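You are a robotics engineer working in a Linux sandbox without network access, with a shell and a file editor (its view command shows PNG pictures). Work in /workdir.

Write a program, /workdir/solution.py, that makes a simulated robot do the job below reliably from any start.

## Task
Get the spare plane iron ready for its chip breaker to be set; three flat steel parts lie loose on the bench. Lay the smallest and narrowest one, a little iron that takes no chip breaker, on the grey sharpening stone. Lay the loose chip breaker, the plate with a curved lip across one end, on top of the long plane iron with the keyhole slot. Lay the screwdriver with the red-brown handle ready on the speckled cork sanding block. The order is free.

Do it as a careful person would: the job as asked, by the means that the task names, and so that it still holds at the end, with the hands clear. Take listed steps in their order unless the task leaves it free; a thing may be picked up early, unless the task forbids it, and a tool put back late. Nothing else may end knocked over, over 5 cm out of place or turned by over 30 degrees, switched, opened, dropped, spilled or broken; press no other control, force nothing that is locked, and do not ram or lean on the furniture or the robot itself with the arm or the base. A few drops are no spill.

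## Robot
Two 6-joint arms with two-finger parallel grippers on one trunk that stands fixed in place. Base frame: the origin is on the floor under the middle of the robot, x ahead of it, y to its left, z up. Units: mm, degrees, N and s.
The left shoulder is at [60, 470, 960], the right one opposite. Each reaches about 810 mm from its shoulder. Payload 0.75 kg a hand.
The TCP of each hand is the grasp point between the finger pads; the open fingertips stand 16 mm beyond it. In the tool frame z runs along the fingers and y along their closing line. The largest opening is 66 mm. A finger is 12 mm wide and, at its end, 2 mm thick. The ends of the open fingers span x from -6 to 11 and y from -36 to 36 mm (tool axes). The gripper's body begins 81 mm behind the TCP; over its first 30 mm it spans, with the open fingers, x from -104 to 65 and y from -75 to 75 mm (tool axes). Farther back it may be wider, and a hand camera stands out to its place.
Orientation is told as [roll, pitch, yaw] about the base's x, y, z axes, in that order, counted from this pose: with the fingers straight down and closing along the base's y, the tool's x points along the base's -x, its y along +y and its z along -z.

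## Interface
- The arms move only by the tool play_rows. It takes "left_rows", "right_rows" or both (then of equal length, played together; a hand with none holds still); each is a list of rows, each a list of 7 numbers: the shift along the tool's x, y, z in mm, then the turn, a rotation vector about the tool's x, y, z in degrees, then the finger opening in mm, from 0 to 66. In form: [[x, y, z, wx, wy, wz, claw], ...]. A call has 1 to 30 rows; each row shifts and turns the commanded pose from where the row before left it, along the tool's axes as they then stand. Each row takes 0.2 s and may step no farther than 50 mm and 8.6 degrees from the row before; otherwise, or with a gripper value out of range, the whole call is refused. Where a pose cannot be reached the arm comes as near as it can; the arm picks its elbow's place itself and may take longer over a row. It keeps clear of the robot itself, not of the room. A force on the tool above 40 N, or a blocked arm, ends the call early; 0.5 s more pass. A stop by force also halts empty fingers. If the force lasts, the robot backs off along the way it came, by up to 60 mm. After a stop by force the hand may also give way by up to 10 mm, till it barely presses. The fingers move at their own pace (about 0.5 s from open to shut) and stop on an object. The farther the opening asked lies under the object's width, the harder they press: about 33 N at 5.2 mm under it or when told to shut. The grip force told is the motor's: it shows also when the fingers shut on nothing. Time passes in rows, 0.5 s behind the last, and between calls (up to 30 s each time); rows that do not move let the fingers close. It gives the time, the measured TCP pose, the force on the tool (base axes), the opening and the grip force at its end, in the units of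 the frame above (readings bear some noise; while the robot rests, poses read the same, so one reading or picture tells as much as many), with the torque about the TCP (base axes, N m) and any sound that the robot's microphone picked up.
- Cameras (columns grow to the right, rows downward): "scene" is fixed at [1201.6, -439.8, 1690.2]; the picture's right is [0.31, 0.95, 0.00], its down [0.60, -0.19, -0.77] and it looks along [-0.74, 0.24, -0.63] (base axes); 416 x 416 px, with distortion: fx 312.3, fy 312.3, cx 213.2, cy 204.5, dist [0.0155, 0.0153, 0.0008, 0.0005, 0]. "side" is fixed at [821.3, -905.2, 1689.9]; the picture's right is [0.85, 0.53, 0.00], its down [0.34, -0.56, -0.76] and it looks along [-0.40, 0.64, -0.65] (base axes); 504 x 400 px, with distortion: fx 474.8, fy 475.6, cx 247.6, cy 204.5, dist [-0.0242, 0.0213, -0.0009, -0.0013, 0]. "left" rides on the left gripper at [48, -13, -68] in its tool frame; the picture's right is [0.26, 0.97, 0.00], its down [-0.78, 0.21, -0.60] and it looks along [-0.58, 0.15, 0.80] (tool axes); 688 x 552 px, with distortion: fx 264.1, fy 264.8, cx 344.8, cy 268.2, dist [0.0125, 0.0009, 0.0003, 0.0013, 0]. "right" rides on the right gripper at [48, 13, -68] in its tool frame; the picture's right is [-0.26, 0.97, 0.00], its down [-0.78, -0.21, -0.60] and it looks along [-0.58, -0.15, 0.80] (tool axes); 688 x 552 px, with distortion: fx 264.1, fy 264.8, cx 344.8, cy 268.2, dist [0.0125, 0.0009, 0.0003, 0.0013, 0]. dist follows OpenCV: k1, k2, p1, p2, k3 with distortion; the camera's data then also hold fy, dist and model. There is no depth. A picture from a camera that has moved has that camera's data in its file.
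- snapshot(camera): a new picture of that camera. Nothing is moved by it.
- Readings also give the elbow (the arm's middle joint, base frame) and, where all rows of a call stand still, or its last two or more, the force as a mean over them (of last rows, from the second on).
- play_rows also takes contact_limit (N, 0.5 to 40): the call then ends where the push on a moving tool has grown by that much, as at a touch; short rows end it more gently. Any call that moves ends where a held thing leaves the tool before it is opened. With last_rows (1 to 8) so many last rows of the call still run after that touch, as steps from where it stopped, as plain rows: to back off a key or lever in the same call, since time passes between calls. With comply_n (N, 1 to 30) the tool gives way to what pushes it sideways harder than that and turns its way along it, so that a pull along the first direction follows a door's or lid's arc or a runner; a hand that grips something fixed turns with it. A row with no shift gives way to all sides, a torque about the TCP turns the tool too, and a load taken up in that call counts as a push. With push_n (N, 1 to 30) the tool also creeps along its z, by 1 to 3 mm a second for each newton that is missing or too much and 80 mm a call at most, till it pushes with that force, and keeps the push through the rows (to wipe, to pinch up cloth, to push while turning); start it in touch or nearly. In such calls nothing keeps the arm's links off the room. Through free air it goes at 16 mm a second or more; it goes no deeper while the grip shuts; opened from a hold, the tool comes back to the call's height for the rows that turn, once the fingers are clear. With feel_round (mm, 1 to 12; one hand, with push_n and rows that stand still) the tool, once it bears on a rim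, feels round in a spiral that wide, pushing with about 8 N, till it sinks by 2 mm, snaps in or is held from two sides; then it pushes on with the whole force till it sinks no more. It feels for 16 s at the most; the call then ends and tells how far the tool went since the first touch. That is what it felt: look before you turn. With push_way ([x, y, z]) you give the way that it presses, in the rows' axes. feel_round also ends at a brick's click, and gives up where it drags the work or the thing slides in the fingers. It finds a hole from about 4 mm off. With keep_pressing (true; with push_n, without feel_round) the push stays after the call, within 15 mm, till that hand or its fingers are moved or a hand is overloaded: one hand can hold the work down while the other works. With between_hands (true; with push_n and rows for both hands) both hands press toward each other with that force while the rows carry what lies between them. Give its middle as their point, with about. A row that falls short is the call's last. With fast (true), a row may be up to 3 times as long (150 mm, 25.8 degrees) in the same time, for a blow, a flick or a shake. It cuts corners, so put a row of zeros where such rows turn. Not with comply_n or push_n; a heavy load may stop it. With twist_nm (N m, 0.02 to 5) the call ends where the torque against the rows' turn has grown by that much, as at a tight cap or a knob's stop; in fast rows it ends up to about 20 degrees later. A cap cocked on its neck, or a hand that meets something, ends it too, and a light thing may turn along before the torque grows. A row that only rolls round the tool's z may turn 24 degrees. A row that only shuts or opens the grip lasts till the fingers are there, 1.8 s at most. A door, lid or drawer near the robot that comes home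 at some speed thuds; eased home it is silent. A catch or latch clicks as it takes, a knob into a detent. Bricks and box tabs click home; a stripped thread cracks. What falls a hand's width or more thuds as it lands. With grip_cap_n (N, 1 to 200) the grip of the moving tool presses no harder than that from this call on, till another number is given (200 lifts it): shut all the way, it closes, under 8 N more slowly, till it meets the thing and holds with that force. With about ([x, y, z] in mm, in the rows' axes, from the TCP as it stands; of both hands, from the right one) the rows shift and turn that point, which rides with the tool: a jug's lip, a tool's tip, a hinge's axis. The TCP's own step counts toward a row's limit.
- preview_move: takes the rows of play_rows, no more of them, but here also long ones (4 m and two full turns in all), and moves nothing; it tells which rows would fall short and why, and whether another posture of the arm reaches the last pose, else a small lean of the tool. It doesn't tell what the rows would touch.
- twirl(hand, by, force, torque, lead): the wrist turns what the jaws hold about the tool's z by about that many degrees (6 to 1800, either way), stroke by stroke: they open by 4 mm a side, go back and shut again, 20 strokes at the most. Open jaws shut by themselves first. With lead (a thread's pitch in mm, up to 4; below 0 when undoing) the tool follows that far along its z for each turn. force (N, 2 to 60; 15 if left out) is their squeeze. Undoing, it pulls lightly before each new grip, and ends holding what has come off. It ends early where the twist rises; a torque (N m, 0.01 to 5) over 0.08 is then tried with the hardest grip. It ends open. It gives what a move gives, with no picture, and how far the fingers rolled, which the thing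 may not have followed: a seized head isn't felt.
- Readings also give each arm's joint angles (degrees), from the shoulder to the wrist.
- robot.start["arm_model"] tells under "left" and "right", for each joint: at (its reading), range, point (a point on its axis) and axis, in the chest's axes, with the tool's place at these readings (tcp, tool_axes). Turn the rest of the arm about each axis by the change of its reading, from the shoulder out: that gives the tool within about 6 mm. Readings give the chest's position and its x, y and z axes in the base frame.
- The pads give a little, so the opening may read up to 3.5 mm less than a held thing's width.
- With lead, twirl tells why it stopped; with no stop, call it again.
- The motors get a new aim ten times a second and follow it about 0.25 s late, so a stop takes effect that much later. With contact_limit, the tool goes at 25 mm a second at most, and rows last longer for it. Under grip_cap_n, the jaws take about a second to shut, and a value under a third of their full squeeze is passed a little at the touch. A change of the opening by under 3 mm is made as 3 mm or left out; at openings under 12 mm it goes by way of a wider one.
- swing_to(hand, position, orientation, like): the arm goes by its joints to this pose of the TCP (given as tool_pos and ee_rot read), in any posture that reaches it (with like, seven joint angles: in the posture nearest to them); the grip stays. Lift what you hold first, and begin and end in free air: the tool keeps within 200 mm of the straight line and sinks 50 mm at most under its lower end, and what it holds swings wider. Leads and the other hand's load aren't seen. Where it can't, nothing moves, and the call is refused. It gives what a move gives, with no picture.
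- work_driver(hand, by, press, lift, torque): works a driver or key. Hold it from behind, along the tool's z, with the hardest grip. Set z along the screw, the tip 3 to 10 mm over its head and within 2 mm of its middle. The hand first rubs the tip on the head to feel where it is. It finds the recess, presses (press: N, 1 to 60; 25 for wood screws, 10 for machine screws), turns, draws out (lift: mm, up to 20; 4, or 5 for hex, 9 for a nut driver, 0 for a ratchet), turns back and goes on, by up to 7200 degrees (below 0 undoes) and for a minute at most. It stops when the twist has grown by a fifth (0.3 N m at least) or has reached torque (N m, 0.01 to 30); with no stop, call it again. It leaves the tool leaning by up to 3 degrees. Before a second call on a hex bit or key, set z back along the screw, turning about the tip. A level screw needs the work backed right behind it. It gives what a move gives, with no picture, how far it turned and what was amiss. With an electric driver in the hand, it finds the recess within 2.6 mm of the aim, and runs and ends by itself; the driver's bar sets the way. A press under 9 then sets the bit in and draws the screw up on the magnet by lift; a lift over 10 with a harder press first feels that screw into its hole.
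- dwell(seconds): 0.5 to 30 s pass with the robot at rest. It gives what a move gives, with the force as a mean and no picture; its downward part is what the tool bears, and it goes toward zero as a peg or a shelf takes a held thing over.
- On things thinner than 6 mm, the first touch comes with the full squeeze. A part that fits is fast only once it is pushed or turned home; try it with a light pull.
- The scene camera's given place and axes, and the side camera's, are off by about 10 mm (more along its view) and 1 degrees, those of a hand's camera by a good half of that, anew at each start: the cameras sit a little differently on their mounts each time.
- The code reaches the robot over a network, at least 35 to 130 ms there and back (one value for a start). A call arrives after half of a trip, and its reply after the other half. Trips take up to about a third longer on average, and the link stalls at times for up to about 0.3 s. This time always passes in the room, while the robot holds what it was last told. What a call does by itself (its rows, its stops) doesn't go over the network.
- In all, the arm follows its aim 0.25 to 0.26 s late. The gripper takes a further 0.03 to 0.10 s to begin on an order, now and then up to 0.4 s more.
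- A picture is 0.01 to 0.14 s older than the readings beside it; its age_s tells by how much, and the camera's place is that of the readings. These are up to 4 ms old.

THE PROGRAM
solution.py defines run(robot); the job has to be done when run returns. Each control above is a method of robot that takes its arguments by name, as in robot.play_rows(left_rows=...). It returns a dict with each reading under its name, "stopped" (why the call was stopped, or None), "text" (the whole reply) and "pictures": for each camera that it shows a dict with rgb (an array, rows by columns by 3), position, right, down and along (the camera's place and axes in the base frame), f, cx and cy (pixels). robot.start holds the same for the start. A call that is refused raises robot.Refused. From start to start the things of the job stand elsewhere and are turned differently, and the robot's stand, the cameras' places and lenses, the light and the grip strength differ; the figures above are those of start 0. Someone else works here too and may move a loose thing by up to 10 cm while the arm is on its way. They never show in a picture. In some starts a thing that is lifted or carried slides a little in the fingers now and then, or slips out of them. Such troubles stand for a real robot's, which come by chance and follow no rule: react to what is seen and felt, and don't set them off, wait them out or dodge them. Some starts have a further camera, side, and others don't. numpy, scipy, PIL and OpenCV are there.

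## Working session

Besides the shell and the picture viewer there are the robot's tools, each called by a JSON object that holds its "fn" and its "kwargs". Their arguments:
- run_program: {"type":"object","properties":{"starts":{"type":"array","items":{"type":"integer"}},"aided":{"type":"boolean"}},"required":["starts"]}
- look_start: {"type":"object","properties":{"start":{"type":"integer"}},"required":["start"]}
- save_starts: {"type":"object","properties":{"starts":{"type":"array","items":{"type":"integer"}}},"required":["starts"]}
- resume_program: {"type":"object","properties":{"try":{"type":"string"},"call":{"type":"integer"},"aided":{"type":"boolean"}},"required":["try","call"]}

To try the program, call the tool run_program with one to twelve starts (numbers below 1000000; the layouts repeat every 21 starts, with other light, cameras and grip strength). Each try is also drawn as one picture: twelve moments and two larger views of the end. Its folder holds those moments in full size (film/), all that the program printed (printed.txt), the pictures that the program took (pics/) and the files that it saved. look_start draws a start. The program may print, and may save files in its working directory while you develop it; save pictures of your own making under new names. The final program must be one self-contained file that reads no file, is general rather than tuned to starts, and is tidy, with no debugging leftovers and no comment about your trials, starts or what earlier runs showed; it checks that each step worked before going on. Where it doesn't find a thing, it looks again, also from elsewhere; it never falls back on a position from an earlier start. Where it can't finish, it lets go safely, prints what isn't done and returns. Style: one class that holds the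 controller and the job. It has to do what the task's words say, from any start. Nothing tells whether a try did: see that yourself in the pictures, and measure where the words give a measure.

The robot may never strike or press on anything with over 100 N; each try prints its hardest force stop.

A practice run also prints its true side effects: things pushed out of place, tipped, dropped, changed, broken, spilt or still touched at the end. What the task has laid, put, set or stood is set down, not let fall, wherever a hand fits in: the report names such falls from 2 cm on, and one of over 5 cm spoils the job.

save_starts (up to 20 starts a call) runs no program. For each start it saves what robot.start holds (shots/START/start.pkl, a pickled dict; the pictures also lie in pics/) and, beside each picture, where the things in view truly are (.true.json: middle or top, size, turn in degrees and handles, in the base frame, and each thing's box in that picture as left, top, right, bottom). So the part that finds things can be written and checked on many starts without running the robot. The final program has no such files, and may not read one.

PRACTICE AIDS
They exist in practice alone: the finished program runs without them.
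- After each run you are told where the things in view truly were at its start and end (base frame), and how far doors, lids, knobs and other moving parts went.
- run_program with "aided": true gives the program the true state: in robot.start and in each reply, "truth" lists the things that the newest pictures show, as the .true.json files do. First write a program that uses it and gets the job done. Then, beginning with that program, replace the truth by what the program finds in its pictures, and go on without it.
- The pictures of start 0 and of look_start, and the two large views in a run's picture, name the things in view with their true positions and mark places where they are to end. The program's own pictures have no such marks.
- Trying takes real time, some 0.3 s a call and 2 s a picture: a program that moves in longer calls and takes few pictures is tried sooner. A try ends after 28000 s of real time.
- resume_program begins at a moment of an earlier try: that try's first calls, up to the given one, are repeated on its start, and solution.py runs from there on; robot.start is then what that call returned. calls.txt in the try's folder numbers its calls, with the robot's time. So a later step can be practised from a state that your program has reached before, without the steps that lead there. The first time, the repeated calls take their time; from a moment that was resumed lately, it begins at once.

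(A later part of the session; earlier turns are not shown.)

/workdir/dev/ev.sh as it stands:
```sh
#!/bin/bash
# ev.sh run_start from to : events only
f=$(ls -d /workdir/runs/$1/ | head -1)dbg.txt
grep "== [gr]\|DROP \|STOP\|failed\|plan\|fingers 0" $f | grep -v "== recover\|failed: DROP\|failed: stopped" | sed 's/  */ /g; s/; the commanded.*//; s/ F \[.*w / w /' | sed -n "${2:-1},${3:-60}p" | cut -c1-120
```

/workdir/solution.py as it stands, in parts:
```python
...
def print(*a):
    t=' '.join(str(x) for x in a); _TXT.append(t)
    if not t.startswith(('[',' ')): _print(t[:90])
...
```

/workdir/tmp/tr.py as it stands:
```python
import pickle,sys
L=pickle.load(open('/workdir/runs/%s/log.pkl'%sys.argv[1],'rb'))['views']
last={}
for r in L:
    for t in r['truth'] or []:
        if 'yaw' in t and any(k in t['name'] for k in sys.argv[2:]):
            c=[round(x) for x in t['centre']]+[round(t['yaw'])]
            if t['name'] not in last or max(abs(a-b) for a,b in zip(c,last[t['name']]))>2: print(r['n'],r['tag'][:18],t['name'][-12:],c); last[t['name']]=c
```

```bash
cd /workdir && python tmp/tr.py 024_start98 "spare iron" "spare chip"; dev/ev.sh 024_start98 | cut -c1-200 | tail -60; cat dev/build.sh; cat dev/ed.py; cat dev/dbg.py
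```

```text
4 survey  chip breaker [440, 123, 888, 0]
4 survey  spare iron [504, -82, 881, -63]
85 inspect chip break chip breaker [452, 26, 888, 1]
116 aim  chip breaker [455, 14, 938, -63]
118 aim  chip breaker [575, -126, 964, -63]
125 survey  chip breaker [493, -88, 890, -63]
140 aim  chip breaker [488, -170, 960, -63]
140 aim  spare iron [499, -164, 951, -62]
142 aim  chip breaker [546, -151, 961, -63]
142 aim  spare iron [558, -145, 952, -62]
144 aim  chip breaker [446, -11, 940, -62]
144 aim  spare iron [457, -5, 931, -62]
152 survey  chip breaker [494, -87, 890, -63]
152 survey  spare iron [505, -81, 881, -63]
 plan little iron 1.5 right [ 0. 25. 0.] None
 plan little iron -0.5 right [ 0. 25. 0.] None
[ 25 50.5] == grasp little iron
[ 33 58.8] fingers 0.0 r tip [482.3 0.3 881.3] dir 41 w 34.3
[ 37 64.4] DROP little iron r tip [ 548.5 -229.7 937.4] dir -3 w 33.9
 plan little iron 0.0 right [ 0. 10. 0.] None
 plan little iron -2.0 right [ 0. 10. 0.] None
[ 46 82.0] == grasp little iron
[ 58 94.2] fingers 0.0 r tip [ 546.5 -231.6 906.6] dir -2 w 34.3
 plan chip breaker 6.3 left [180. 20. 0.] [446.1 24. 90. ]
 plan chip breaker 4.2 left [180. 20. 0.] [445.7 24. 90. ]
[ 70 111.5] == grasp chip breaker
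[ 78 120.2] fingers 0.0 l tip [435.8 118.9 882.4] dir -91 w 49.9
 plan chip breaker 2.4 right [ 0. 25. -10.] None
 plan chip breaker 0.4 right [ 0. 25. -10.] None
[ 88 136.4] == grasp chip breaker
 STOP stopped in row 1 (right hand): the force on the tool passed its limit at 40 N (the readings are from after the sto
[ 99 146.4] fingers 0.0 r tip [444.7 11.8 890.5] dir 90 w 0.0
transfer failed: it isn't in the fingers
 plan chip breaker 2.4 right [ 0. 25. -10.] None
 plan chip breaker 0.4 right [ 0. 25. -10.] None
[104 153.0] == grasp chip breaker
[113 161.6] fingers 0.0 r tip [447.6 13.8 881.9] dir 91 w 49.9
[120 172.9] DROP chip breaker r tip [481. -94.4 937. ] dir 27 w 49.9
 plan chip breaker 2.2 right [ 0. 15. 0.] None
 plan chip breaker 0.2 right [ 0. 15. 0.] None
[127 180.0] == grasp chip breaker
[137 190.7] fingers 0.0 r tip [487.7 -92.9 878.8] dir 27 w 50.3
transfer failed: the long iron isn't where it was
 plan chip breaker 61.7 right [ 0. 5. -20.] None
 plan chip breaker 2.2 right [ 0. 10. -20.] None
 plan screwdriver 2.3 left [180. 25. 10.] None
 plan screwdriver 0.3 left [180. 25. 10.] None
[158 222.1] == grasp screwdriver
[167 230.2] fingers 0.0 l tip [443.8 307.1 885.5] dir -135 w 30.8
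[173 240.7] DROP screwdriver l tip [578.1 134.3 948.1] dir -8 w 30.8
 plan screwdriver 2.8 left [180. 30. 0.] None
 plan screwdriver 0.9 left [180. 30. 0.] None
[180 248.4] == grasp screwdriver
[198 267.1] fingers 0.0 l tip [591.6 129.7 917.5] dir -9 w 29.2
#!/bin/bash
cd /workdir; cat src/[a-z]_*.py > solution.py
[ "$1" = final ] || sed "s/^DROPS=0/DROPS=${1:-0}/" dev/dbg.py >> solution.py
python -c "import ast;ast.parse(open('solution.py').read())" && python -c "import sys; sys.dont_write_bytecode=True; import solution"; wc -l solution.py
def sub(f,a,b,n=1):
    s=open(f).read(); assert s.count(a)>=1,(f,a); open(f,'w').write(s.replace(a,b) if n==0 else s.replace(a,b,n))
def between(f,a,b,new):
    s=open(f).read(); i=s.index(a); j=s.index(b,i); open(f,'w').write(s[:i]+new+s[j:])
M,V,F,P,T,H=('/workdir/src/%s.py'%n for n in('m_job','d_vision','e_find','c_plan','b_things','a_head')); D='/workdir/dev/dbg.py'


# ---- dev logging
DROPS=0
import pickle, time as _time
np.set_printoptions(precision=1,suppress=True,linewidth=200)
_NAMES=dict(zip(['block plane iron','spare iron','spare chip breaker','diamond sharpening stone','sanding block','chip breaker screwdriver'],[SMALL,LONG,BREAKER,STONE,CORK,DRIVER]))
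import sys; _MOV=[]; _LOG=[]; _TXT=[]; _print=print
def print(*a):
    t=' '.join(str(x) for x in a); _TXT.append(t)
    if not t.startswith(('[',' ')): _print(t[:90])
_refine0=refine
def refine(view,name,*a,**k):
    r=_refine0(view,name,*a,**k); q=view.setdefault('q',{}); q[name]=max(q.get(name,0),float(r[1])); return r
_plan0=plan
def plan(part,*a):
    r=_plan0(part,*a); print('  plan',part,'%.1f'%r[0],r[1],r[2],None if r[3] is None else np.r_[r[3][:2,3],heading(r[3])]); return r
class _Robot:
    def __init__(s,r): s.r=r; s.start=r.start; s.Refused=r.Refused; s.n=0; s.last=None
    def __getattr__(s,k):
        def f(**kw):
            s.n+=1; o=getattr(s.r,k)(**kw); s.last=o
            if o.get('stopped') or 'out of reach' in o['text']: print('  STOP',o['stopped'],'|',o['text'][:0].replace('\n',' '))
            return o
        return f
class Dbg(Job):
    def P(s,*a): print('[%3d %5.1f]'%(s.robot.n,s.reading['time']),*a)
    def st(s):
        T=s.tool(); return '%s tip %s dir %.0f F %s w %.1f'%(s.hand[0],apply(T,TIP),heading(T@FINGERS_DOWN),np.array(s.reading[s.hand+'_ft_force']),s.opening())
    def look(s):
        v=Job.look(s); o=s.robot.last
        s.rec=dict(n=s.robot.n,hand=s.hand,view={k:x for k,x in v.items() if k not in('channels','free')},w=s.opening(),before=dict(s.poses),held=s.held,truth=o.get('truth'),found={},tag=s.tag,tilt=s.tilt_doubt(),q_read=s.joints()); _LOG.append(s.rec); return v
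    def update(s,found):
        s.rec['found']=dict(found); s.rec['q']=dict(s.view.get('q',{})); old=dict(s.poses); Job.update(s,found)
        s.P('see',s.st(),'tw',s.offsets[JOINTS[s.hand]],'mt %.2f'%s.mount[s.hand][1])
        for n,q in s.view.get('q',{}).items():
            if n in found: print('        %s q%.2f at %s d %s lean %s'%(n[:9],q,np.r_[s.poses[n][:3,3],heading(s.poses[n])],step_between(old[n],s.poses[n])[[0,1,2,5]] if n in old else '',step_between(levelled(found[n]),found[n])[3:5]))
            elif q>0.3: print('        (%s q%.2f)'%(n[:9],q))
    def refit_held(s):
        a=s.held[1]; Job.refit_held(s); s.rec['held2']=s.held; s.P('held q%.2f'%s.view.get('q',{}).pop(s.held[0],0),step_between(a,s.held[1]),'tip in part',apply(np.linalg.inv(s.held[1]),TIP),s.st())
    def settle(s,goal,*a):
        n=s.robot.n; e0=apply(s.tool(),TIP)-apply(goal,TIP); Job.settle(s,goal,*a); s.P('settle',e0,'->',apply(s.tool(),TIP)-apply(goal,TIP),step_between(goal,s.tool())[3:],s.robot.n-n)
    def play(s,cmds,*a):
        fn=sys._getframe(2).f_code.co_name
        if 0<DROPS<8 and s.held and fn in('aim','set_down') and len(cmds)>5 and s.drops.get(s.held[0],0)<DROPS and len(cmds)>2 and s.rng.random()<len(cmds)/30:
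            s.drops[s.held[0]]=s.drops.get(s.held[0],0)+1; k=s.rng.integers(3,len(cmds)+1); Job.play(s,cmds[:k]); w=s.opening()
            s.P('DROP',s.held[0],s.st())
            for w in (w+7,0): s.claw[s.hand]=float(w); s.reading=s.robot.play_rows(**{s.hand+'_rows':[[0]*6+[float(w)]]})
            raise RuntimeError('DROP')
        m=dict(n=s.robot.n,hand=s.hand,q0=s.joints(),c0=inverse(s.hand,s.command[s.hand]),cmds=np.array(cmds),held=s.held and s.held[0],tag=s.tag,fn=sys._getframe(1).f_code.co_name,fn2=sys._getframe(2).f_code.co_name,goal=getattr(s,'goal',None),stop=True); _MOV.append(m)
        try: Job.play(s,cmds,*a); m['stop']=False
        finally: m.update(q=s.joints(),F=np.array(s.reading[s.hand+'_ft_force']))
    def aim(s):
        P=Job.aim(s); p=s.held[0]; t=JOBS[p]
        if DROPS==8 and not s.drops.get(p):
            s.drops[p]=1; goal=P@np.linalg.inv(s.held[1]); s.move(*s.way_to(goal,10)); s.settle(s.way_to(goal,10)[-1],2); w=s.opening(); s.P('DROP',p,s.st())
            for w in (w+7,0): s.claw[s.hand]=float(w); s.reading=s.robot.play_rows(**{s.hand+'_rows':[[0]*6+[float(w)]]})
            raise RuntimeError('DROP')
        if DROPS==9 and p==DRIVER and s.drops.get(p,0)<2:
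            s.drops[p]=s.drops.get(p,0)+1; T=s.poses[t]; rel=np.linalg.inv(T)@P; yaw=heading(rel)
            if abs(np.sin(np.radians(yaw)))<0.6: yaw=180*round(yaw/180); half=31
            else: yaw=90+180*round((yaw-90)/180); half=55
            c=[T@turn('z',yaw)@shift(-25+s.rng.uniform(-20,20),sd*(half+16.5),33) for sd in(1,-1)]; g=np.linalg.inv(s.held[1])
            c.sort(key=lambda x:float(strain(s.hand,x@g))+s.rng.uniform(0,6)); goal=c[0]@g
            s.move(*s.way_to(goal),goal); s.settle(goal,1.5); w=s.opening(); s.P('DROP',p,s.st())
            for w in (w+7,0): s.claw[s.hand]=float(w); s.reading=s.robot.play_rows(**{s.hand+'_rows':[[0]*6+[float(w)]]})
            raise RuntimeError('DROP')
        return P
    def work_on(s,p): return True if DROPS==9 and p!=DRIVER else Job.work_on(s,p)
    def still_in_place(s,p): return True if DROPS==9 and p!=DRIVER else Job.still_in_place(s,p)
    def joints_for(s,t): s.goal=Job.joints_for(s,t); return s.goal
    def set_fingers(s,w): Job.set_fingers(s,w); s.P('fingers %.1f'%w,s.st())
    def finger_room(s,*a): r=Job.finger_room(s,*a); print('  room',r); return r
def _tagged(k):
    def f(s,*a):
        s.tag=k+' '+' '.join(x for x in a if isinstance(x,str)); s.P('==',s.tag); return g(s,*a)
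    g=getattr(Dbg,k); setattr(Dbg,k,f)
_pd=plan_drags
def plan_drags(*a):
    R=_pd(*a)
    for r in R[:1]: print('  plan drag %.1f'%r[0],r[1],apply(r[2],TIP),apply(r[3],TIP),'%.0f %.0f'%(heading(r[2]@FINGERS_DOWN),inclination(r[2]@FINGERS_DOWN)))
    return R
for _k in('survey','inspect','grasp','aim','set_down','recover'): _tagged(_k)
_wo=way_out
def way_out(*a):
    r=_wo(*a); print('  way_out',r[:2,3]); return r
def run(robot):
    for h in HANDS:
        if h not in robot.start['pictures']: robot.start['pictures'][h]=robot.snapshot(camera=h)['pictures'][h]
    J=Dbg(_Robot(robot)); J.tag=''; J.drops={}; J.rng=np.random.default_rng(int(abs(robot.start['left_tool_pos'][0]*1000+robot.start['right_tool_pos'][1]*77)))
    try: J.run()
    finally:
        J.P('END cpu %.0f'%_time.process_time()); pickle.dump(dict(views=_LOG,moves=_MOV),open('log.pkl','wb')); open('dbg.txt','w').write('\n'.join(_TXT)+'\n')
```

```bash
cd /workdir && sed -n '/^\[ 99 135/,/^\[128/p' runs/024_start92/dbg.txt | cut -c1-190 | head -70; cat runs/024_start92/printed.txt | head -30; ls runs/024_start92
```

```text
[ 99 135.1] see r tip [488.9 -47.6 949.1] dir 22 F [1.  1.1 5.9] w 66.0 tw [-0.5 -0.4  0.4  1.7 -0.6  1.1] mt 1.00
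        sharpenin q0.90 at [ 503.7 -141.6  881.9  179.3] d [ 3.1 -2.7  1.2 -0.2] lean [ 0.4 -0.4]
        chip brea q1.00 at [517.3 -35.3 881.   22. ] d [ 1.2  0.1 -1.9  0.1] lean [0.2 0.1]
        little ir q0.78 at [ 507.1 -141.3  906.1  179.4] d [-0.3 -0.1 -0.5  0.3] lean [-0.1  0.1]
        long iron q0.85 at [528.5 -23.8 881.   26.1] d [-0.1 -0.5 -0.7 -0. ] lean [0.  0.4]
  plan chip breaker 1.7 right [ 0. 30.  0.] None
[ 99 135.1] == grasp chip breaker
  room [7.6 7.6]
[101 138.4] settle [-0.2 -1.3 -0.9] -> [-0.2 -1.3 -0.9] [0.2 0.1 0.2] 0
[102 138.4] see r tip [517.2 -36.5 920.1] dir 22 F [1.9 2.9 6.6] w 66.0 tw [-0.5 -0.4  0.3  1.6 -0.6  1.1] mt 1.00
        chip brea q0.96 at [518.2 -35.3 881.   21.9] d [ 0.8 -0.4 -0.  -0. ] lean [0.2 0. ]
        little ir q0.79 at [ 507.6 -141.   906.4  179.5] d [-0.5 -0.3  0.3  0. ] lean [-0.1  0. ]
        long iron q0.84 at [531.8 -22.3 879.3  26. ] d [ 3.7 -0.1 -1.7 -0.1] lean [-0.1  0. ]
  room [7.6 7.6]
[103 141.0] settle [-0.8 -0.1 -0.6] -> [-0.8 -0.1 -0.6] [0.4 0.1 0.2] 0
[104 141.0] see r tip [517.3 -35.4 895.2] dir 22 F [3.  3.1 5.7] w 66.0 tw [-0.5 -0.4  0.3  1.6 -0.6  1.1] mt 1.00
        chip brea q0.95 at [518.2 -35.2 880.7  21.9] d [ 0.   0.1 -0.3 -0. ] lean [0.2 0.1]
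        (little ir q0.35)
        (long iron q0.50)
[106 143.4] see r tip [517.9 -34.8 881.5] dir 22 F [ 7.   8.7 11.5] w 65.4 tw [-0.5 -0.4  0.4  1.6 -0.6  1.1] mt 1.00
        chip brea q0.97 at [518.7 -35.1 880.4  22. ] d [ 0.5 -0.1 -0.3  0.1] lean [0.1 0.2]
        (long iron q0.41)
[107 145.8] fingers 0.0 r tip [517.6 -33.9 881.5] dir 23 F [-7.3 -6.2  1.9] w 50.7
[108 145.8] held q1.00 [-0.3 -0.2  0.1 -0.3  0.5 -0. ] tip in part [-0.3  0.2  1. ] r tip [517.6 -33.9 881.5] dir 23 F [-7.3 -6.2  1.9] w 50.7
[108 145.8] == aim 
[110 148.4] held q0.93 [-0.1 -0.  -0.1 -0.1 -0.3  0. ] tip in part [-0.3  0.2  1.2] r tip [ 563.7 -105.7  944.1] dir 26 F [15.8 13.6 -2. ] w 50.7
[110 148.4] see r tip [ 563.7 -105.7  944.1] dir 26 F [15.8 13.6 -2. ] w 50.7 tw [-0.5 -0.4  0.4  1.6 -0.6  1.1] mt 1.00
[112 152.0] held q0.97 [ 0.3  0.  -0.   0.1  0.   0.1] tip in part [-0.5  0.2  1.2] r tip [423.6  52.8 929.4] dir 26 F [-12.9 -26.   -6.6] w 50.7
[112 152.0] see r tip [423.6  52.8 929.4] dir 26 F [-12.9 -26.   -6.6] w 50.7 tw [-0.5 -0.4  0.4  1.6 -0.6  1.1] mt 1.00
[114 155.3] held q0.95 [-0.2 -0.1  0.1 -0.1  0.  -0.1] tip in part [-0.3  0.2  1.1] r tip [ 482.3 -126.6  948.7] dir 26 F [15.  15.5 -1.9] w 50.7
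[114 155.3] see r tip [ 482.3 -126.6  948.7] dir 26 F [15.  15.5 -1.9] w 50.7 tw [-0.5 -0.4  0.4  1.6 -0.6  1.1] mt 1.00
transfer failed: the long iron isn't where it was
[114 155.3] == recover 
[114 155.3] == set_down 
[117 160.7] settle [-1.4 -2.2 -5.6] -> [-0.5  0.1 -0.7] [0.2 0.1 0. ] 2
  room [7.6 7.6]
[119 164.0] fingers 64.8 r tip [519.3 -32.9 881.7] dir 23 F [-4.2 -4.9 -2.5] w 64.5
[121 167.2] == survey 
[123 169.0] see r tip [ 473.9  -78.3 1067.6] dir 44 F [ 0.8  2.1 -5.1] w 64.5 tw [-0.5 -0.3  0.3  1.8 -0.5  0.9] mt 1.00
        sharpenin q0.94 at [ 506.9 -143.7  879.6  179.8] d [-2.8  2.2 -2.1  0.4] lean [-0.1  0.3]
        chip brea q0.97 at [516.5 -33.9 883.   22.6] d [-3.9  1.2  2.6  0.2] lean [0.5 0.3]
        little ir q0.99 at [ 507.  -140.8  905.9  179.5] d [ 0.8 -0.2 -0.3 -0.1] lean [0.1 0.1]
        long iron q0.91 at [531.7 -24.5 881.5  24.4] d [-1.2 -1.9  2.5 -1.7] lean [0.1 0.3]
  plan chip breaker 5.6 right [  0.  25. -20.] None
[123 169.0] == inspect chip breaker
[125 171.1] see r tip [475.4 -50.5 949.8] dir 23 F [1.5 1.5 6.9] w 64.5 tw [-0.5 -0.3  0.3  1.7 -0.6  0.8] mt 1.00
        (sharpenin q0.50)
        chip brea q0.97 at [518.4 -33.5 881.   22.7] d [ 1.8 -0.4 -2.   0. ] lean [-0.1  0.6]
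        little ir q0.81 at [ 508.5 -141.2  905.4  179.5] d [-1.5  0.3 -0.5 -0. ] lean [ 0.1 -0.1]
        long iron q0.89 at [534.1 -26.  880.2  25.7] d [ 1.6 -2.3 -1.3  1.3] lean [-0.   0.6]
  plan chip breaker 3.6 right [  0.  25. -20.] None
[125 171.1] == survey 
[125 171.1] == survey 
  plan screwdriver 0.3 left [180.  10.   0.] None
[126 176.3] == inspect screwdriver
[128 179.9] see l tip [354.5 400.4 961.2] dir -88 F [ 0.1 -0.1  5.5] w 64.8 tw [ 1.2  0.1 -0.8 -2.3  2.5 -2.8] mt 0.96
transfer failed: DROP
transfer failed: DROP
transfer failed: the long iron isn't where it was
transfer failed: DROP
done
calls.txt
dbg.txt
film
film.png
log.pkl
pics
printed.txt
solution.py
```

```bash
cd /workdir && for s in 96 97 100; do dev/ev.sh 024_start$s | cut -c1-150 | grep -A8 "DROP chip"; python tmp/tr.py 024_start$s "spare iron" "spare chip"; done
```

```text
[ 81 113.4] DROP chip breaker r tip [ 531.9 -143.7 942. ] dir 26 w 49.8
 plan chip breaker 2.6 right [ 0. 20. 0.] None
 plan chip breaker 0.6 right [ 0. 20. 0.] None
[ 88 120.2] == grasp chip breaker
[106 139.7] fingers 0.0 r tip [ 543.7 -136.7 882.3] dir 27 w 49.8
 plan screwdriver 6.2 left [180. 35. 10.] None
 plan screwdriver 3.2 left [180. 35. 10.] None
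[122 164.6] == grasp screwdriver
[131 174.4] fingers 0.0 l tip [433.7 310.5 884.8] dir 34 w 30.6
4 survey  chip breaker [490, 73, 888, 0]
4 survey  spare iron [554, -132, 881, -63]
77 grasp chip breaker chip breaker [493, 73, 888, 0]
79 aim  chip breaker [507, -36, 933, -63]
86 survey  chip breaker [542, -138, 890, -63]
109 aim  chip breaker [533, -222, 941, -63]
119 inspect chip break chip breaker [546, -135, 890, -63]
[ 69 92.8] DROP chip breaker r tip [ 485.7 -137.1 938.4] dir 27 w 49.7
 plan chip breaker 1.1 right [ 0. 10. 0.] None
 plan chip breaker -1.0 right [ 0. 10. 0.] None
[ 76 100.5] == grasp chip breaker
[ 87 112.4] fingers 0.0 r tip [ 490.4 -129.5 884. ] dir 18 w 49.7
 plan screwdriver 1.5 left [180. 25. 0.] None
 plan screwdriver -0.5 left [180. 25. 0.] None
[ 99 130.0] == grasp screwdriver
[107 137.8] fingers 0.0 l tip [536. 236. 883.7] dir -39 w 29.0
4 survey  chip breaker [440, 73, 888, 0]
4 survey  spare iron [504, -132, 881, -63]
67 aim  chip breaker [476, -38, 945, -63]
74 survey  chip breaker [493, -130, 891, -71]
90 aim  chip breaker [458, -75, 948, -63]
96 inspect chip break chip breaker [496, -137, 891, -63]
[140 184.4] DROP chip breaker r tip [489.8 -36.8 938.7] dir 27 w 49.8
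 plan chip breaker 3.0 right [ 0. 25. 0.] None
 plan chip breaker 1.1 right [ 0. 25. 0.] None
[147 192.1] == grasp chip breaker
[158 204.2] fingers 0.0 r tip [494.8 -40.6 883. ] dir 17 w 49.8
 plan screwdriver 0.4 left [180. 10. 0.] None
 plan screwdriver -1.6 left [180. 10. 0.] None
[170 222.3] == grasp screwdriver
[179 231.0] fingers 0.0 l tip [457.3 309.1 885.6] dir 3 w 28.5
4 survey  chip breaker [440, 173, 888, 0]
4 survey  spare iron [504, -32, 881, -63]
114 grasp chip breaker chip breaker [437, 173, 889, 1]
121 inspect chip break chip breaker [463, 72, 888, -15]
139 aim  chip breaker [454, 66, 940, -62]
145 survey  chip breaker [491, -43, 891, -72]
161 aim  chip breaker [477, -138, 944, -63]
167 inspect chip break chip breaker [497, -36, 891, -63]
```

```bash
cd /workdir && cp -r src src_backup_024 && dev/build.sh final && awk 'length>120{print FILENAME": "FNR": "length": "$0}' src/*.py; python -m pyflakes solution.py 2>&1 | head; python -m pycodestyle --version 2>&1 | head -1
python - <<'E'
import ast,re,collections
s=open('/workdir/solution.py').read(); t=ast.parse(s)
names=set()
for n in ast.walk(t):
    if isinstance(n,(ast.FunctionDef,ast.ClassDef)): names.add(n.name)
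for n in t.body:
    if isinstance(n,ast.Assign):
        for x in ast.walk(n.targets[0]):
            if isinstance(x,ast.Name): names.add(x.id)
    if isinstance(n,(ast.Import,ast.ImportFrom)):
        for a in n.names: names.add(a.asname or a.name)
for k in sorted(names):
    c=len(re.findall(r'\b'+k+r'\b',s))
    if c<2: print('unused',k)
for a in set(re.findall(r'self\.(\w+)',s)):
    if len(re.findall(r'\b'+a+r'\b',s))<3: print('attr',a,len(re.findall(r'\b'+a+r'\b',s)))
print([n.name for n in ast.walk(t) if isinstance(n,ast.FunctionDef) and not ast.get_docstring(n)])
E
```

```text
1444 solution.py
src/d_vision.py: 45: 122:     handle, lift = np.c_[x, width * radius * np.cos(angle), axis + height * radius * np.sin(angle)], [0, 0, 2.3 * on_edge]
src/d_vision.py: 63: 122:         body, blade = (local[:, :2] / -local[:, 2:] for local in ((handle - camera) @ facing, (points - camera) @ facing))
src/e_find.py: 19: 121:     brightness, warmth, redness = (np.median(sample(c, inside)) - np.median(sample(c, around)) for c in view["channels"])
src/e_find.py: 46: 123:     return max((fit_model(view, name, model, pose, slack, tilt, check_colour) for model in models), key=lambda fit: fit[1])
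src/m_job.py: 174: 122:             self.learn(lambda offsets: lean_and_height(sighted(new, offsets)), [1, 1, 2] + distance / np.r_[200, 200, 50])
src/m_job.py: 192: 121:         for name in sorted(SEARCH_ORDER, key=lambda name: (name not in self.poses, name == LONG and name in self.poses)):
src/m_job.py: 407: 124:         ground = max(BENCH_Z + PLACE_HEIGHT[CORK if part == DRIVER else STONE], self.poses[part][2, 3], *obstacles[near, 2])
src/m_job.py: 440: 145:         merit = (np.minimum(in_sight.mean(1), 0.75) - excess(0.4 - in_sight.mean(1), 0.3) + 0.5 * np.minimum(in_sight[:, crosswise].mean(1), 0.6)
python3.13: No module named pyflakes
python3.13: No module named pycodestyle
unused __init__
attr still_in_place 2
attr drag_clear 2
attr grasp 2
attr note 2
attr aim 2
attr tilt_doubt 2
attr recover 2
attr transfer 2
attr viewpoints 2
attr approach 2
['apply', 'heading', 'wrap', 'forward', 'inclination', 'lean_and_height', 'lies_on_bench', 'excess', 'obstacle_points', 'least_pick_cost', 'arc', 'slot', 'on_breaker', 'finger_hulls', 'sample', 'camera_pose', 'make_view', 'fit_model', 'share_in_sight', 'run', '__init__', 'read_tool', 'joints', 'joints_for', 'opening', 'set_fingers', 'update', 'obstacles', 'check_grip', 'let_go', 'lies_anew', 'rests_on_target', 'run', 'miss']
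```

```bash
cd /workdir && sed -n '/^\[ 88 136.4\] == grasp/,/^\[104 153/p' runs/024_start98/dbg.txt | cut -c1-200 | head -50; sed -n 88,100p runs/024_start98/calls.txt | cut -c1-200; grep -l STOP runs/02[1-4]*/dbg.txt | xargs grep -c STOP
```

```text
[ 88 136.4] == grasp chip breaker
  room [7.6 7.6]
[ 90 139.0] settle [-0.1  0.4 -0.1] -> [-0.1  0.4 -0.1] [0.1 0.3 0.1] 0
[ 91 139.0] see r tip [445.6  13.7 920.1] dir 90 F [5.  4.3 6.6] w 65.9 tw [ 0.8  0.   0.  -3.   2.3  2.6] mt 0.89
        chip brea q1.00 at [446.   23.6 879.3  90.4] d [ 0.1 -0.2 -0.7 -0. ] lean [ 0.1 -0.7]
  room [7.6 7.6]
[ 93 141.6] settle [ 0.8 -0.  -1.5] -> [-0.1 -0.4 -0.9] [-0.2  0.2 -0.2] 1
[ 94 141.6] see r tip [445.8  13.1 893.5] dir 91 F [ 6.2  4.1 -5.6] w 65.9 tw [ 0.9  0.   0.  -3.1  2.3  2.5] mt 0.89
        chip brea q1.00 at [446.   23.5 879.5  90.5] d [-0.1  0.   0.2  0.1] lean [ 0.2 -0.6]
[ 96 143.5] see r tip [446.   14.  881.9] dir 91 F [12.2  7.  16.7] w 65.9 tw [ 0.9 -0.   0.  -3.2  2.3  2.5] mt 0.89
        chip brea q1.00 at [445.9  23.5 879.1  90.6] d [ 0.1  0.1 -0.4  0.1] lean [ 0.3 -0.5]
  STOP stopped in row 1 (right hand): the force on the tool passed its limit at 40 N (the readings are from after the stop); the commanded pose is now the measured one | 
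[ 99 146.4] fingers 0.0 r tip [444.7  11.8 890.5] dir 90 F [-16.1 -17.1  -2.3] w 0.0
transfer failed: it isn't in the fingers
[ 99 146.4] == recover 
[100 148.2] == survey 
[102 150.3] see r tip [ 399.6  -38.4 1066.1] dir 52 F [-1.3 -3.5 -9.2] w 65.5 tw [ 0.9 -0.   0.1 -3.1  2.3  2.5] mt 0.89
        cork bloc q1.00 at [604.4 122.3 879.4   1.1] d [-31.2  32.9  10.9 -89.1] lean [-0.4 -0.5]
        chip brea q0.97 at [446.2  23.1 881.6  90.3] d [ 1.7 -1.6  1.6 -0.1] lean [-0.5 -0.1]
        long iron q0.92 at [496.5 -84.8 883.2  26.8] d [-0.5 -0.6  0.7 -0.1] lean [-0.3 -0.2]
  plan chip breaker 2.4 right [  0.  25. -10.] None
[102 150.3] == inspect chip breaker
[104 153.0] see r tip [447.1 -13.7 950.1] dir 90 F [-20.  -16.8  -5.8] w 65.5 tw [ 0.9 -0.   0.1 -3.1  2.3  2.6] mt 0.89
88 136.4 s snapshot
89 137.8 s play_rows
90 139.0 s play_rows
91 139.1 s snapshot
92 140.7 s play_rows
93 141.6 s play_rows
94 141.7 s snapshot
95 143.5 s play_rows
96 143.6 s snapshot
97 144.4 s play_rows
98 145.3 s swing_to
99 146.4 s play_rows
100 148.2 s play_rows
runs/021_start85/dbg.txt:1
runs/022_start101/dbg.txt:4
runs/022_start93/dbg.txt:7
runs/023_start87/dbg.txt:2
runs/023_start88/dbg.txt:4
runs/023_start89/dbg.txt:4
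runs/023_start90/dbg.txt:2
runs/023_start94/dbg.txt:1
runs/024_start98/dbg.txt:1
```

```bash
cd /workdir && for r in 022_start101 022_start93 023_start87 023_start88 023_start89 023_start90 023_start94; do echo $r; grep -E "== |STOP" runs/$r/dbg.txt | grep -B1 STOP | grep -v '^--' | cut -c1-70; done
```

```text
022_start101
[ 34  52.4] == set_down 
  STOP stopped in row 7 (left hand): the held thing left the tool; the
[137 212.5] == set_down 
  STOP stopped in row 8 (left hand): the held thing left the tool; the
[236 345.0] == aim 
  STOP stopped in row 9 (left hand): the held thing left the tool; the
[253 367.4] == aim 
  STOP stopped in row 7 (left hand): the held thing left the tool; the
022_start93
[ 19  28.6] == set_down 
  STOP stopped in row 6 (left hand): the held thing left the tool; the
[ 56  79.4] == aim 
  STOP stopped in row 6 (right hand): the held thing left the tool; th
[116 164.4] == grasp chip breaker
  STOP stopped in row 3 (right hand): the force on the tool passed its
  STOP stopped in row 3 (right hand): the force on the tool passed its
  STOP stopped in row 3 (right hand): the force on the tool passed its
[142 193.0] == aim 
  STOP stopped in row 16 (right hand): the held thing left the tool; t
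[165 227.2] == set_down 
  STOP stopped in row 10 (right hand): the held thing left the tool; t
023_start87
[ 38  47.3] == aim 
  STOP stopped in row 6 (right hand): the held thing left the tool; th
[ 61  84.1] == aim 
  STOP stopped in row 10 (right hand): the held thing left the tool; t
023_start88
[ 53  74.3] == set_down 
  STOP stopped in row 5 (right hand): the held thing left the tool; th
[ 95 126.6] == aim 
  STOP stopped in row 6 (right hand): the held thing left the tool; th
[155 204.9] == set_down 
  STOP stopped in row 3 (right hand): the held thing left the tool; th
[171 222.4] == aim 
  STOP stopped in row 7 (right hand): the held thing left the tool; th
023_start89
[ 18  23.5] == aim 
  STOP stopped in row 19 (right hand): the held thing left the tool; t
[201 258.5] == grasp chip breaker
  STOP stopped in row 3 (right hand): the force on the tool passed its
  STOP stopped in row 3 (right hand): the force on the tool passed its
  STOP stopped in row 3 (right hand): the force on the tool passed its
023_start90
[ 38  51.8] == grasp chip breaker
  STOP stopped in row 1 (left hand): the force on the tool passed its 
[122 157.0] == set_down 
  STOP stopped in row 3 (left hand): the held thing left the tool; the
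023_start94
[ 68 104.2] == aim 
  STOP stopped in row 7 (left hand): the held thing left the tool; the
```

```bash
cd /workdir && sed -n '/^\[116 164.4\] == grasp/,+42p' runs/022_start93/dbg.txt | cut -c1-170; echo; sed -n '/^\[201 258.5\] == grasp/,+32p' runs/023_start89/dbg.txt | cut -c1-170;  echo; sed -n '/^\[ 38  51.8\] == grasp/,+22p' runs/023_start90/dbg.txt | cut -c1-170
```

```text
[116 164.4] == grasp chip breaker
  room [7.6 7.6]
  STOP stopped in row 3 (right hand): the force on the tool passed its limit at 40 N (the readings are from after the stop); the commanded pose is now the measured one | 
  STOP stopped in row 3 (right hand): the force on the tool passed its limit at 40 N (the readings are from after the stop); the commanded pose is now the measured one | 
  STOP stopped in row 3 (right hand): the force on the tool passed its limit at 40 N (the readings are from after the stop); the commanded pose is now the measured one | 
transfer failed: stopped in row 3 (right hand): the force on the tool passed its limit at 40 N (the readings are from after the stop)
[123 173.2] == recover 
[124 174.4] == survey 
  plan chip breaker 11.7 right [  0.  35. -38.] None
[124 174.4] == inspect chip breaker
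[126 176.7] see r tip [492.7 -14.  940.7] dir 90 F [28.1 21.3  2.6] w 66.1 tw [ 1.2 -0.   0.3 -3.3 -2.  -5.3] mt 0.92
        chip brea q0.93 at [491.3  59.4 879.1  90.1] d [-0.1 -0.  -0.3  0.1] lean [0.3 0.1]
        long iron q1.00 at [557.8 -32.1 880.5  27.2] d [ 0.1 -0.3 -0.3  0. ] lean [0.7 0.4]
  plan chip breaker 9.7 right [  0.  35. -38.] None
[126 176.7] == grasp chip breaker
  room [7.6 7.6]
[131 183.1] settle [-0.4  1.9 -3.7] -> [ 0.8  0.5 -2.7] [-0.1  0.6  0.2] 3
[132 183.1] see r tip [492.2  21.9 916.6] dir 90 F [5.7 4.  6.7] w 66.1 tw [ 1.2 -0.1  0.3 -3.3 -2.  -5.4] mt 0.92
        chip brea q0.99 at [491.4  59.7 879.4  90.2] d [ 0.4 -0.1  0.3  0.1] lean [0.2 0. ]
  room [7.6 7.6]
[137 188.7] settle [0.4 0.7 3.5] -> [ 0.8 -1.8 -0.7] [-0.2  0.4 -0.3] 4
[138 188.7] see r tip [492.5  20.  893.8] dir 91 F [-1.7 -1.3  4. ] w 66.1 tw [ 1.2 -0.1  0.3 -3.2 -2.1 -5.4] mt 0.92
        chip brea q1.00 at [491.5  60.6 879.5  90.3] d [ 0.9 -0.   0.2  0.1] lean [0.3 0.2]
[140 191.1] see r tip [492.1  22.2 882.3] dir 91 F [12.9  7.6 14.6] w 66.1 tw [ 1.2 -0.1  0.3 -3.2 -2.1 -5.5] mt 0.92
        chip brea q1.00 at [491.8  60.9 879.2  90.3] d [ 0.3 -0.4 -0.3 -0. ] lean [0.2 0.2]
[141 193.0] fingers 0.0 r tip [492.4  22.4 882.4] dir 91 F [ -9.7 -11.5   8. ] w 49.9
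[142 193.0] held q1.00 [-0.   0.  -0.1  0.   0.3  0.1] tip in part [-38.7  -0.1   3. ] r tip [492.4  22.4 882.4] dir 91 F [ -9.7 -11.5   8. ] w 49.9
[142 193.0] == aim 
  STOP stopped in row 16 (right hand): the held thing left the tool; the commanded pose is now the measured one | 
transfer failed: stopped in row 16 (right hand): the held thing left the tool
[144 197.9] == recover 
[145 198.9] == survey 
[147 201.6] see r tip [ 381.7 -198.2 1146.3] dir 18 F [ 0.3  2.3 -9.3] w 66.1 tw [ 1.2 -0.1  0.3 -3.3 -2.2 -5.2] mt 0.92
        sharpenin q1.00 at [ 607.8 -158.9  881.8    3.6] d [-4.7  0.3  3.3 -0.4] lean [0.5 0.6]
        (chip brea q0.54)
        little ir q0.74 at [ 608.  -148.7  901.7 -177.4] d [-0.9 -1.4 -2.7 -0.6] lean [-0.   0.1]
        long iron q1.00 at [555.5 -32.7 881.8  27.3] d [-2.7  0.4  0.6  0. ] lean [0.6 0.4]
[151 209.5] see l tip [ 378.6  199.1 1143.6] dir -18 F [-13.8  14.3 -16.6] w 64.8 tw [ 0.3 -0.4  0.1 -0.8 -0.9  0.5] mt 0.93
        cork bloc q1.00 at [650.3 236.7 879.4  17.6] d [-1.3  0.4  0.3  0.7] lean [ 0.1 -0.1]
        screwdriv q0.89 at [ 493.8  454.7  869.1 -104.1] d [-0.7  0.9 -1.6  0.5] lean [-0.   0.2]
        chip brea q0.97 at [503.   31.2 878.   33.8] d [-2.2  5.3 -2.   1. ] lean [-3.6  1.5]
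        long iron q0.84 at [555.3 -31.9 883.   27.2] d [ 0.2  0.8  1.3 -0.1] lean [-0.8  0.4]
  plan chip breaker 3.9 right [  0.  35. -10.] None

[201 258.5] == grasp chip breaker
  room [7.6 7.6]
  STOP stopped in row 3 (right hand): the force on the tool passed its limit at 40 N (the readings are from after the stop); the commanded pose is now the measured one | 
  STOP stopped in row 3 (right hand): the force on the tool passed its limit at 40 N (the readings are from after the stop); the commanded pose is now the measured one | 
  STOP stopped in row 3 (right hand): the force on the tool passed its limit at 40 N (the readings are from after the stop); the commanded pose is now the measured one | 
transfer failed: stopped in row 3 (right hand): the force on the tool passed its limit at 40 N (the readings are from after the stop)
[208 266.4] == recover 
[209 267.6] == survey 
  plan chip breaker 7.6 left [180.  25.   0.] [447.7   0.   90. ]
[211 273.5] == inspect chip breaker
[213 278.1] see l tip [504.4 109.8 946.9] dir -118 F [-15.1   8.4  -1.7] w 66.1 tw [-0.1 -0.  -0.1  0.1  0.5 -1.6] mt 0.99
        cork bloc q0.77 at [622.2 113.9 882.    1.5] d [-2.7  6.4  3.1  1.5] lean [-0.3 -0.3]
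        chip brea q1.00 at [492.6  91.9 877.5  61.1] d [ 1.3  1.4 -2.6 -0.6] lean [-0.4 -1.2]
  plan chip breaker 5.3 left [180.  25.   0.] [445.8   0.   90. ]
[213 278.1] == grasp chip breaker
  room [7.6 7.6]
[219 285.8] settle [ 1.2 -1.1 -4.6] -> [ 1.4  2.4 -8.5] [ 1.2  0.2 -0.5] 4
[220 285.8] see l tip [493.8  94.4 910.1] dir -118 F [-10.9   6.8   1.4] w 66.1 tw [-0.  -0.1 -0.2 -0.1  0.7 -1.7] mt 0.99
        chip brea q1.00 at [492.4  91.4 878.6  61.1] d [-0.5 -0.1  1.1 -0. ] lean [-0.2 -0.3]
[225 290.8] settle [ 0.6  0.1 -5.7] -> [ 0.7 -0.3  1.2] [1.  0.2 0.1] 4
[226 290.8] see l tip [493.1  91.  920.2] dir -119 F [ 28.  -18.6   3.4] w 66.1 tw [-0.  -0.1 -0.2 -0.1  0.7 -1.8] mt 0.99
        chip brea q0.95 at [492.6  91.5 879.2  61.2] d [ 0.2 -0.1  0.6  0.1] lean [-0.  -0.1]
  room [7.6 7.6]
[231 296.4] settle [-0.7 -1.8 -1.5] -> [ 0.6 -0.2  0.5] [0.1 0.1 0.1] 4
[232 296.4] see l tip [493.2  91.3 895.1] dir -119 F [ 0.4  0.1 -6.6] w 66.1 tw [-0.  -0.1 -0.2 -0.2  0.7 -1.8] mt 0.99
        chip brea q0.98 at [492.5  91.3 879.3  61.2] d [-0.2 -0.   0.1  0.1] lean [ 0.  -0.2]
[234 298.3] see l tip [493.7  90.2 882.5] dir -118 F [19.8 -9.  16.9] w 66.1 tw [ 0.  -0.1 -0.2 -0.3  0.8 -1.8] mt 0.99
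        chip brea q1.00 at [492.5  90.8 879.4  61.2] d [-0.4 -0.3  0.1 -0.1] lean [-0.1 -0.3]
[235 299.9] fingers 0.0 l tip [492.1  90.9 882.6] dir -118 F [-8.9  7.6  9.2] w 49.8
[236 299.9] held q0.99 [-0.1 -0.1  0.2 -0.   0.   0.2] tip in part [0.1 0.2 2.9] l tip [492.1  90.9 882.6] dir -118 F [-8.9  7.6  9.2] w 49.8
[236 299.9] == set_down 
[238 304.9] settle [-0.1 -0.1 -2.4] -> [ 0.3 -1.2  1.2] [ 0.1 -0.   0.4] 1
  room [7.6 7.6]

[ 38  51.8] == grasp chip breaker
  room [7.6 7.6]
[ 41  56.0] settle [-4.   2.  -5.8] -> [ 0.9  3.  -1.7] [ 0.  -0.   0.1] 1
[ 42  56.0] see l tip [437.5 123.4 918.5] dir -90 F [-2.7  0.8 -7.7] w 66.0 tw [-0.4 -0.  -0.2  0.8  1.   0.2] mt 0.98
        cork bloc q0.77 at [535.9 149.1 878.7 119.9] d [ 2.2 15.5  1.6  0.1] lean [0. 0.]
        chip brea q1.00 at [436.9 120.9 879.6  90.2] d [ 0.6  0.1 -0.2 -0. ] lean [-0.3  1. ]
  room [7.6 7.6]
[ 45  59.9] settle [-4.2  1.1 -4.4] -> [ 0.5 -0.1  0. ] [-0.1 -0.5  0. ] 2
[ 46  59.9] see l tip [437.  121.  894.7] dir -90 F [-1.   1.6 -6.8] w 66.0 tw [-0.5 -0.1 -0.2  1.   1.1  0.2] mt 0.98
        chip brea q1.00 at [436.7 121.3 879.4  90.1] d [ 0.4  0.2 -0.1 -0.1] lean [-0.1  0.9]
[ 48  61.8] see l tip [433.5 122.6 883. ] dir -90 F [ 6.1  0.6 21.1] w 66.0 tw [-0.5 -0.1 -0.2  1.1  1.2  0.1] mt 0.98
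        chip brea q1.00 at [436.8 121.  879.5  90. ] d [-0.3 -0.1  0.  -0.1] lean [0.  0.6]
  STOP stopped in row 1 (left hand): the force on the tool passed its limit at 40 N (the readings are from after the stop); the commanded pose is now the measured one | 
[ 51  65.0] fingers 0.0 l tip [427.9 124.6 888.4] dir -90 F [-10.6   7.9  -0.1] w 49.8
[ 52  65.0] held q1.00 [-3.2 -0.4 -4.7 -0.9  1.6  0.5] tip in part [4.6 0.2 8.4] l tip [427.9 124.6 888.4] dir -90 F [-10.6   7.9  -0.1] w 49.8
[ 52  65.0] == set_down 
[ 54  69.8] settle [-1.4 -1.5 -1.6] -> [ 0.7 -0.4 -0.3] [-0.1  0.   0. ] 1
  room [7.6 7.6]
[ 56  72.8] fingers 64.8 l tip [447.5  27.9 888. ] dir -90 F [-8.   6.6 -2.4] w 64.8
[ 57  74.6] == inspect chip breaker
[ 59  75.7] see l tip [449.7  46.2 948.6] dir -89 F [ 22.6 -22.1   2.8] w 64.8 tw [-0.5 -0.  -0.3  1.2  1.2 -0. ] mt 0.98
        chip brea q1.00 at [448.4  23.8 879.9  90.3] d [ 0.6 -0.6  0.5  0. ] lean [-0.1  0.2]
        long iron q1.00 at [501.1 -80.2 883.2  27.8] d [-2.4  1.7  1.8  0.2] lean [-0.6  0.3]
```

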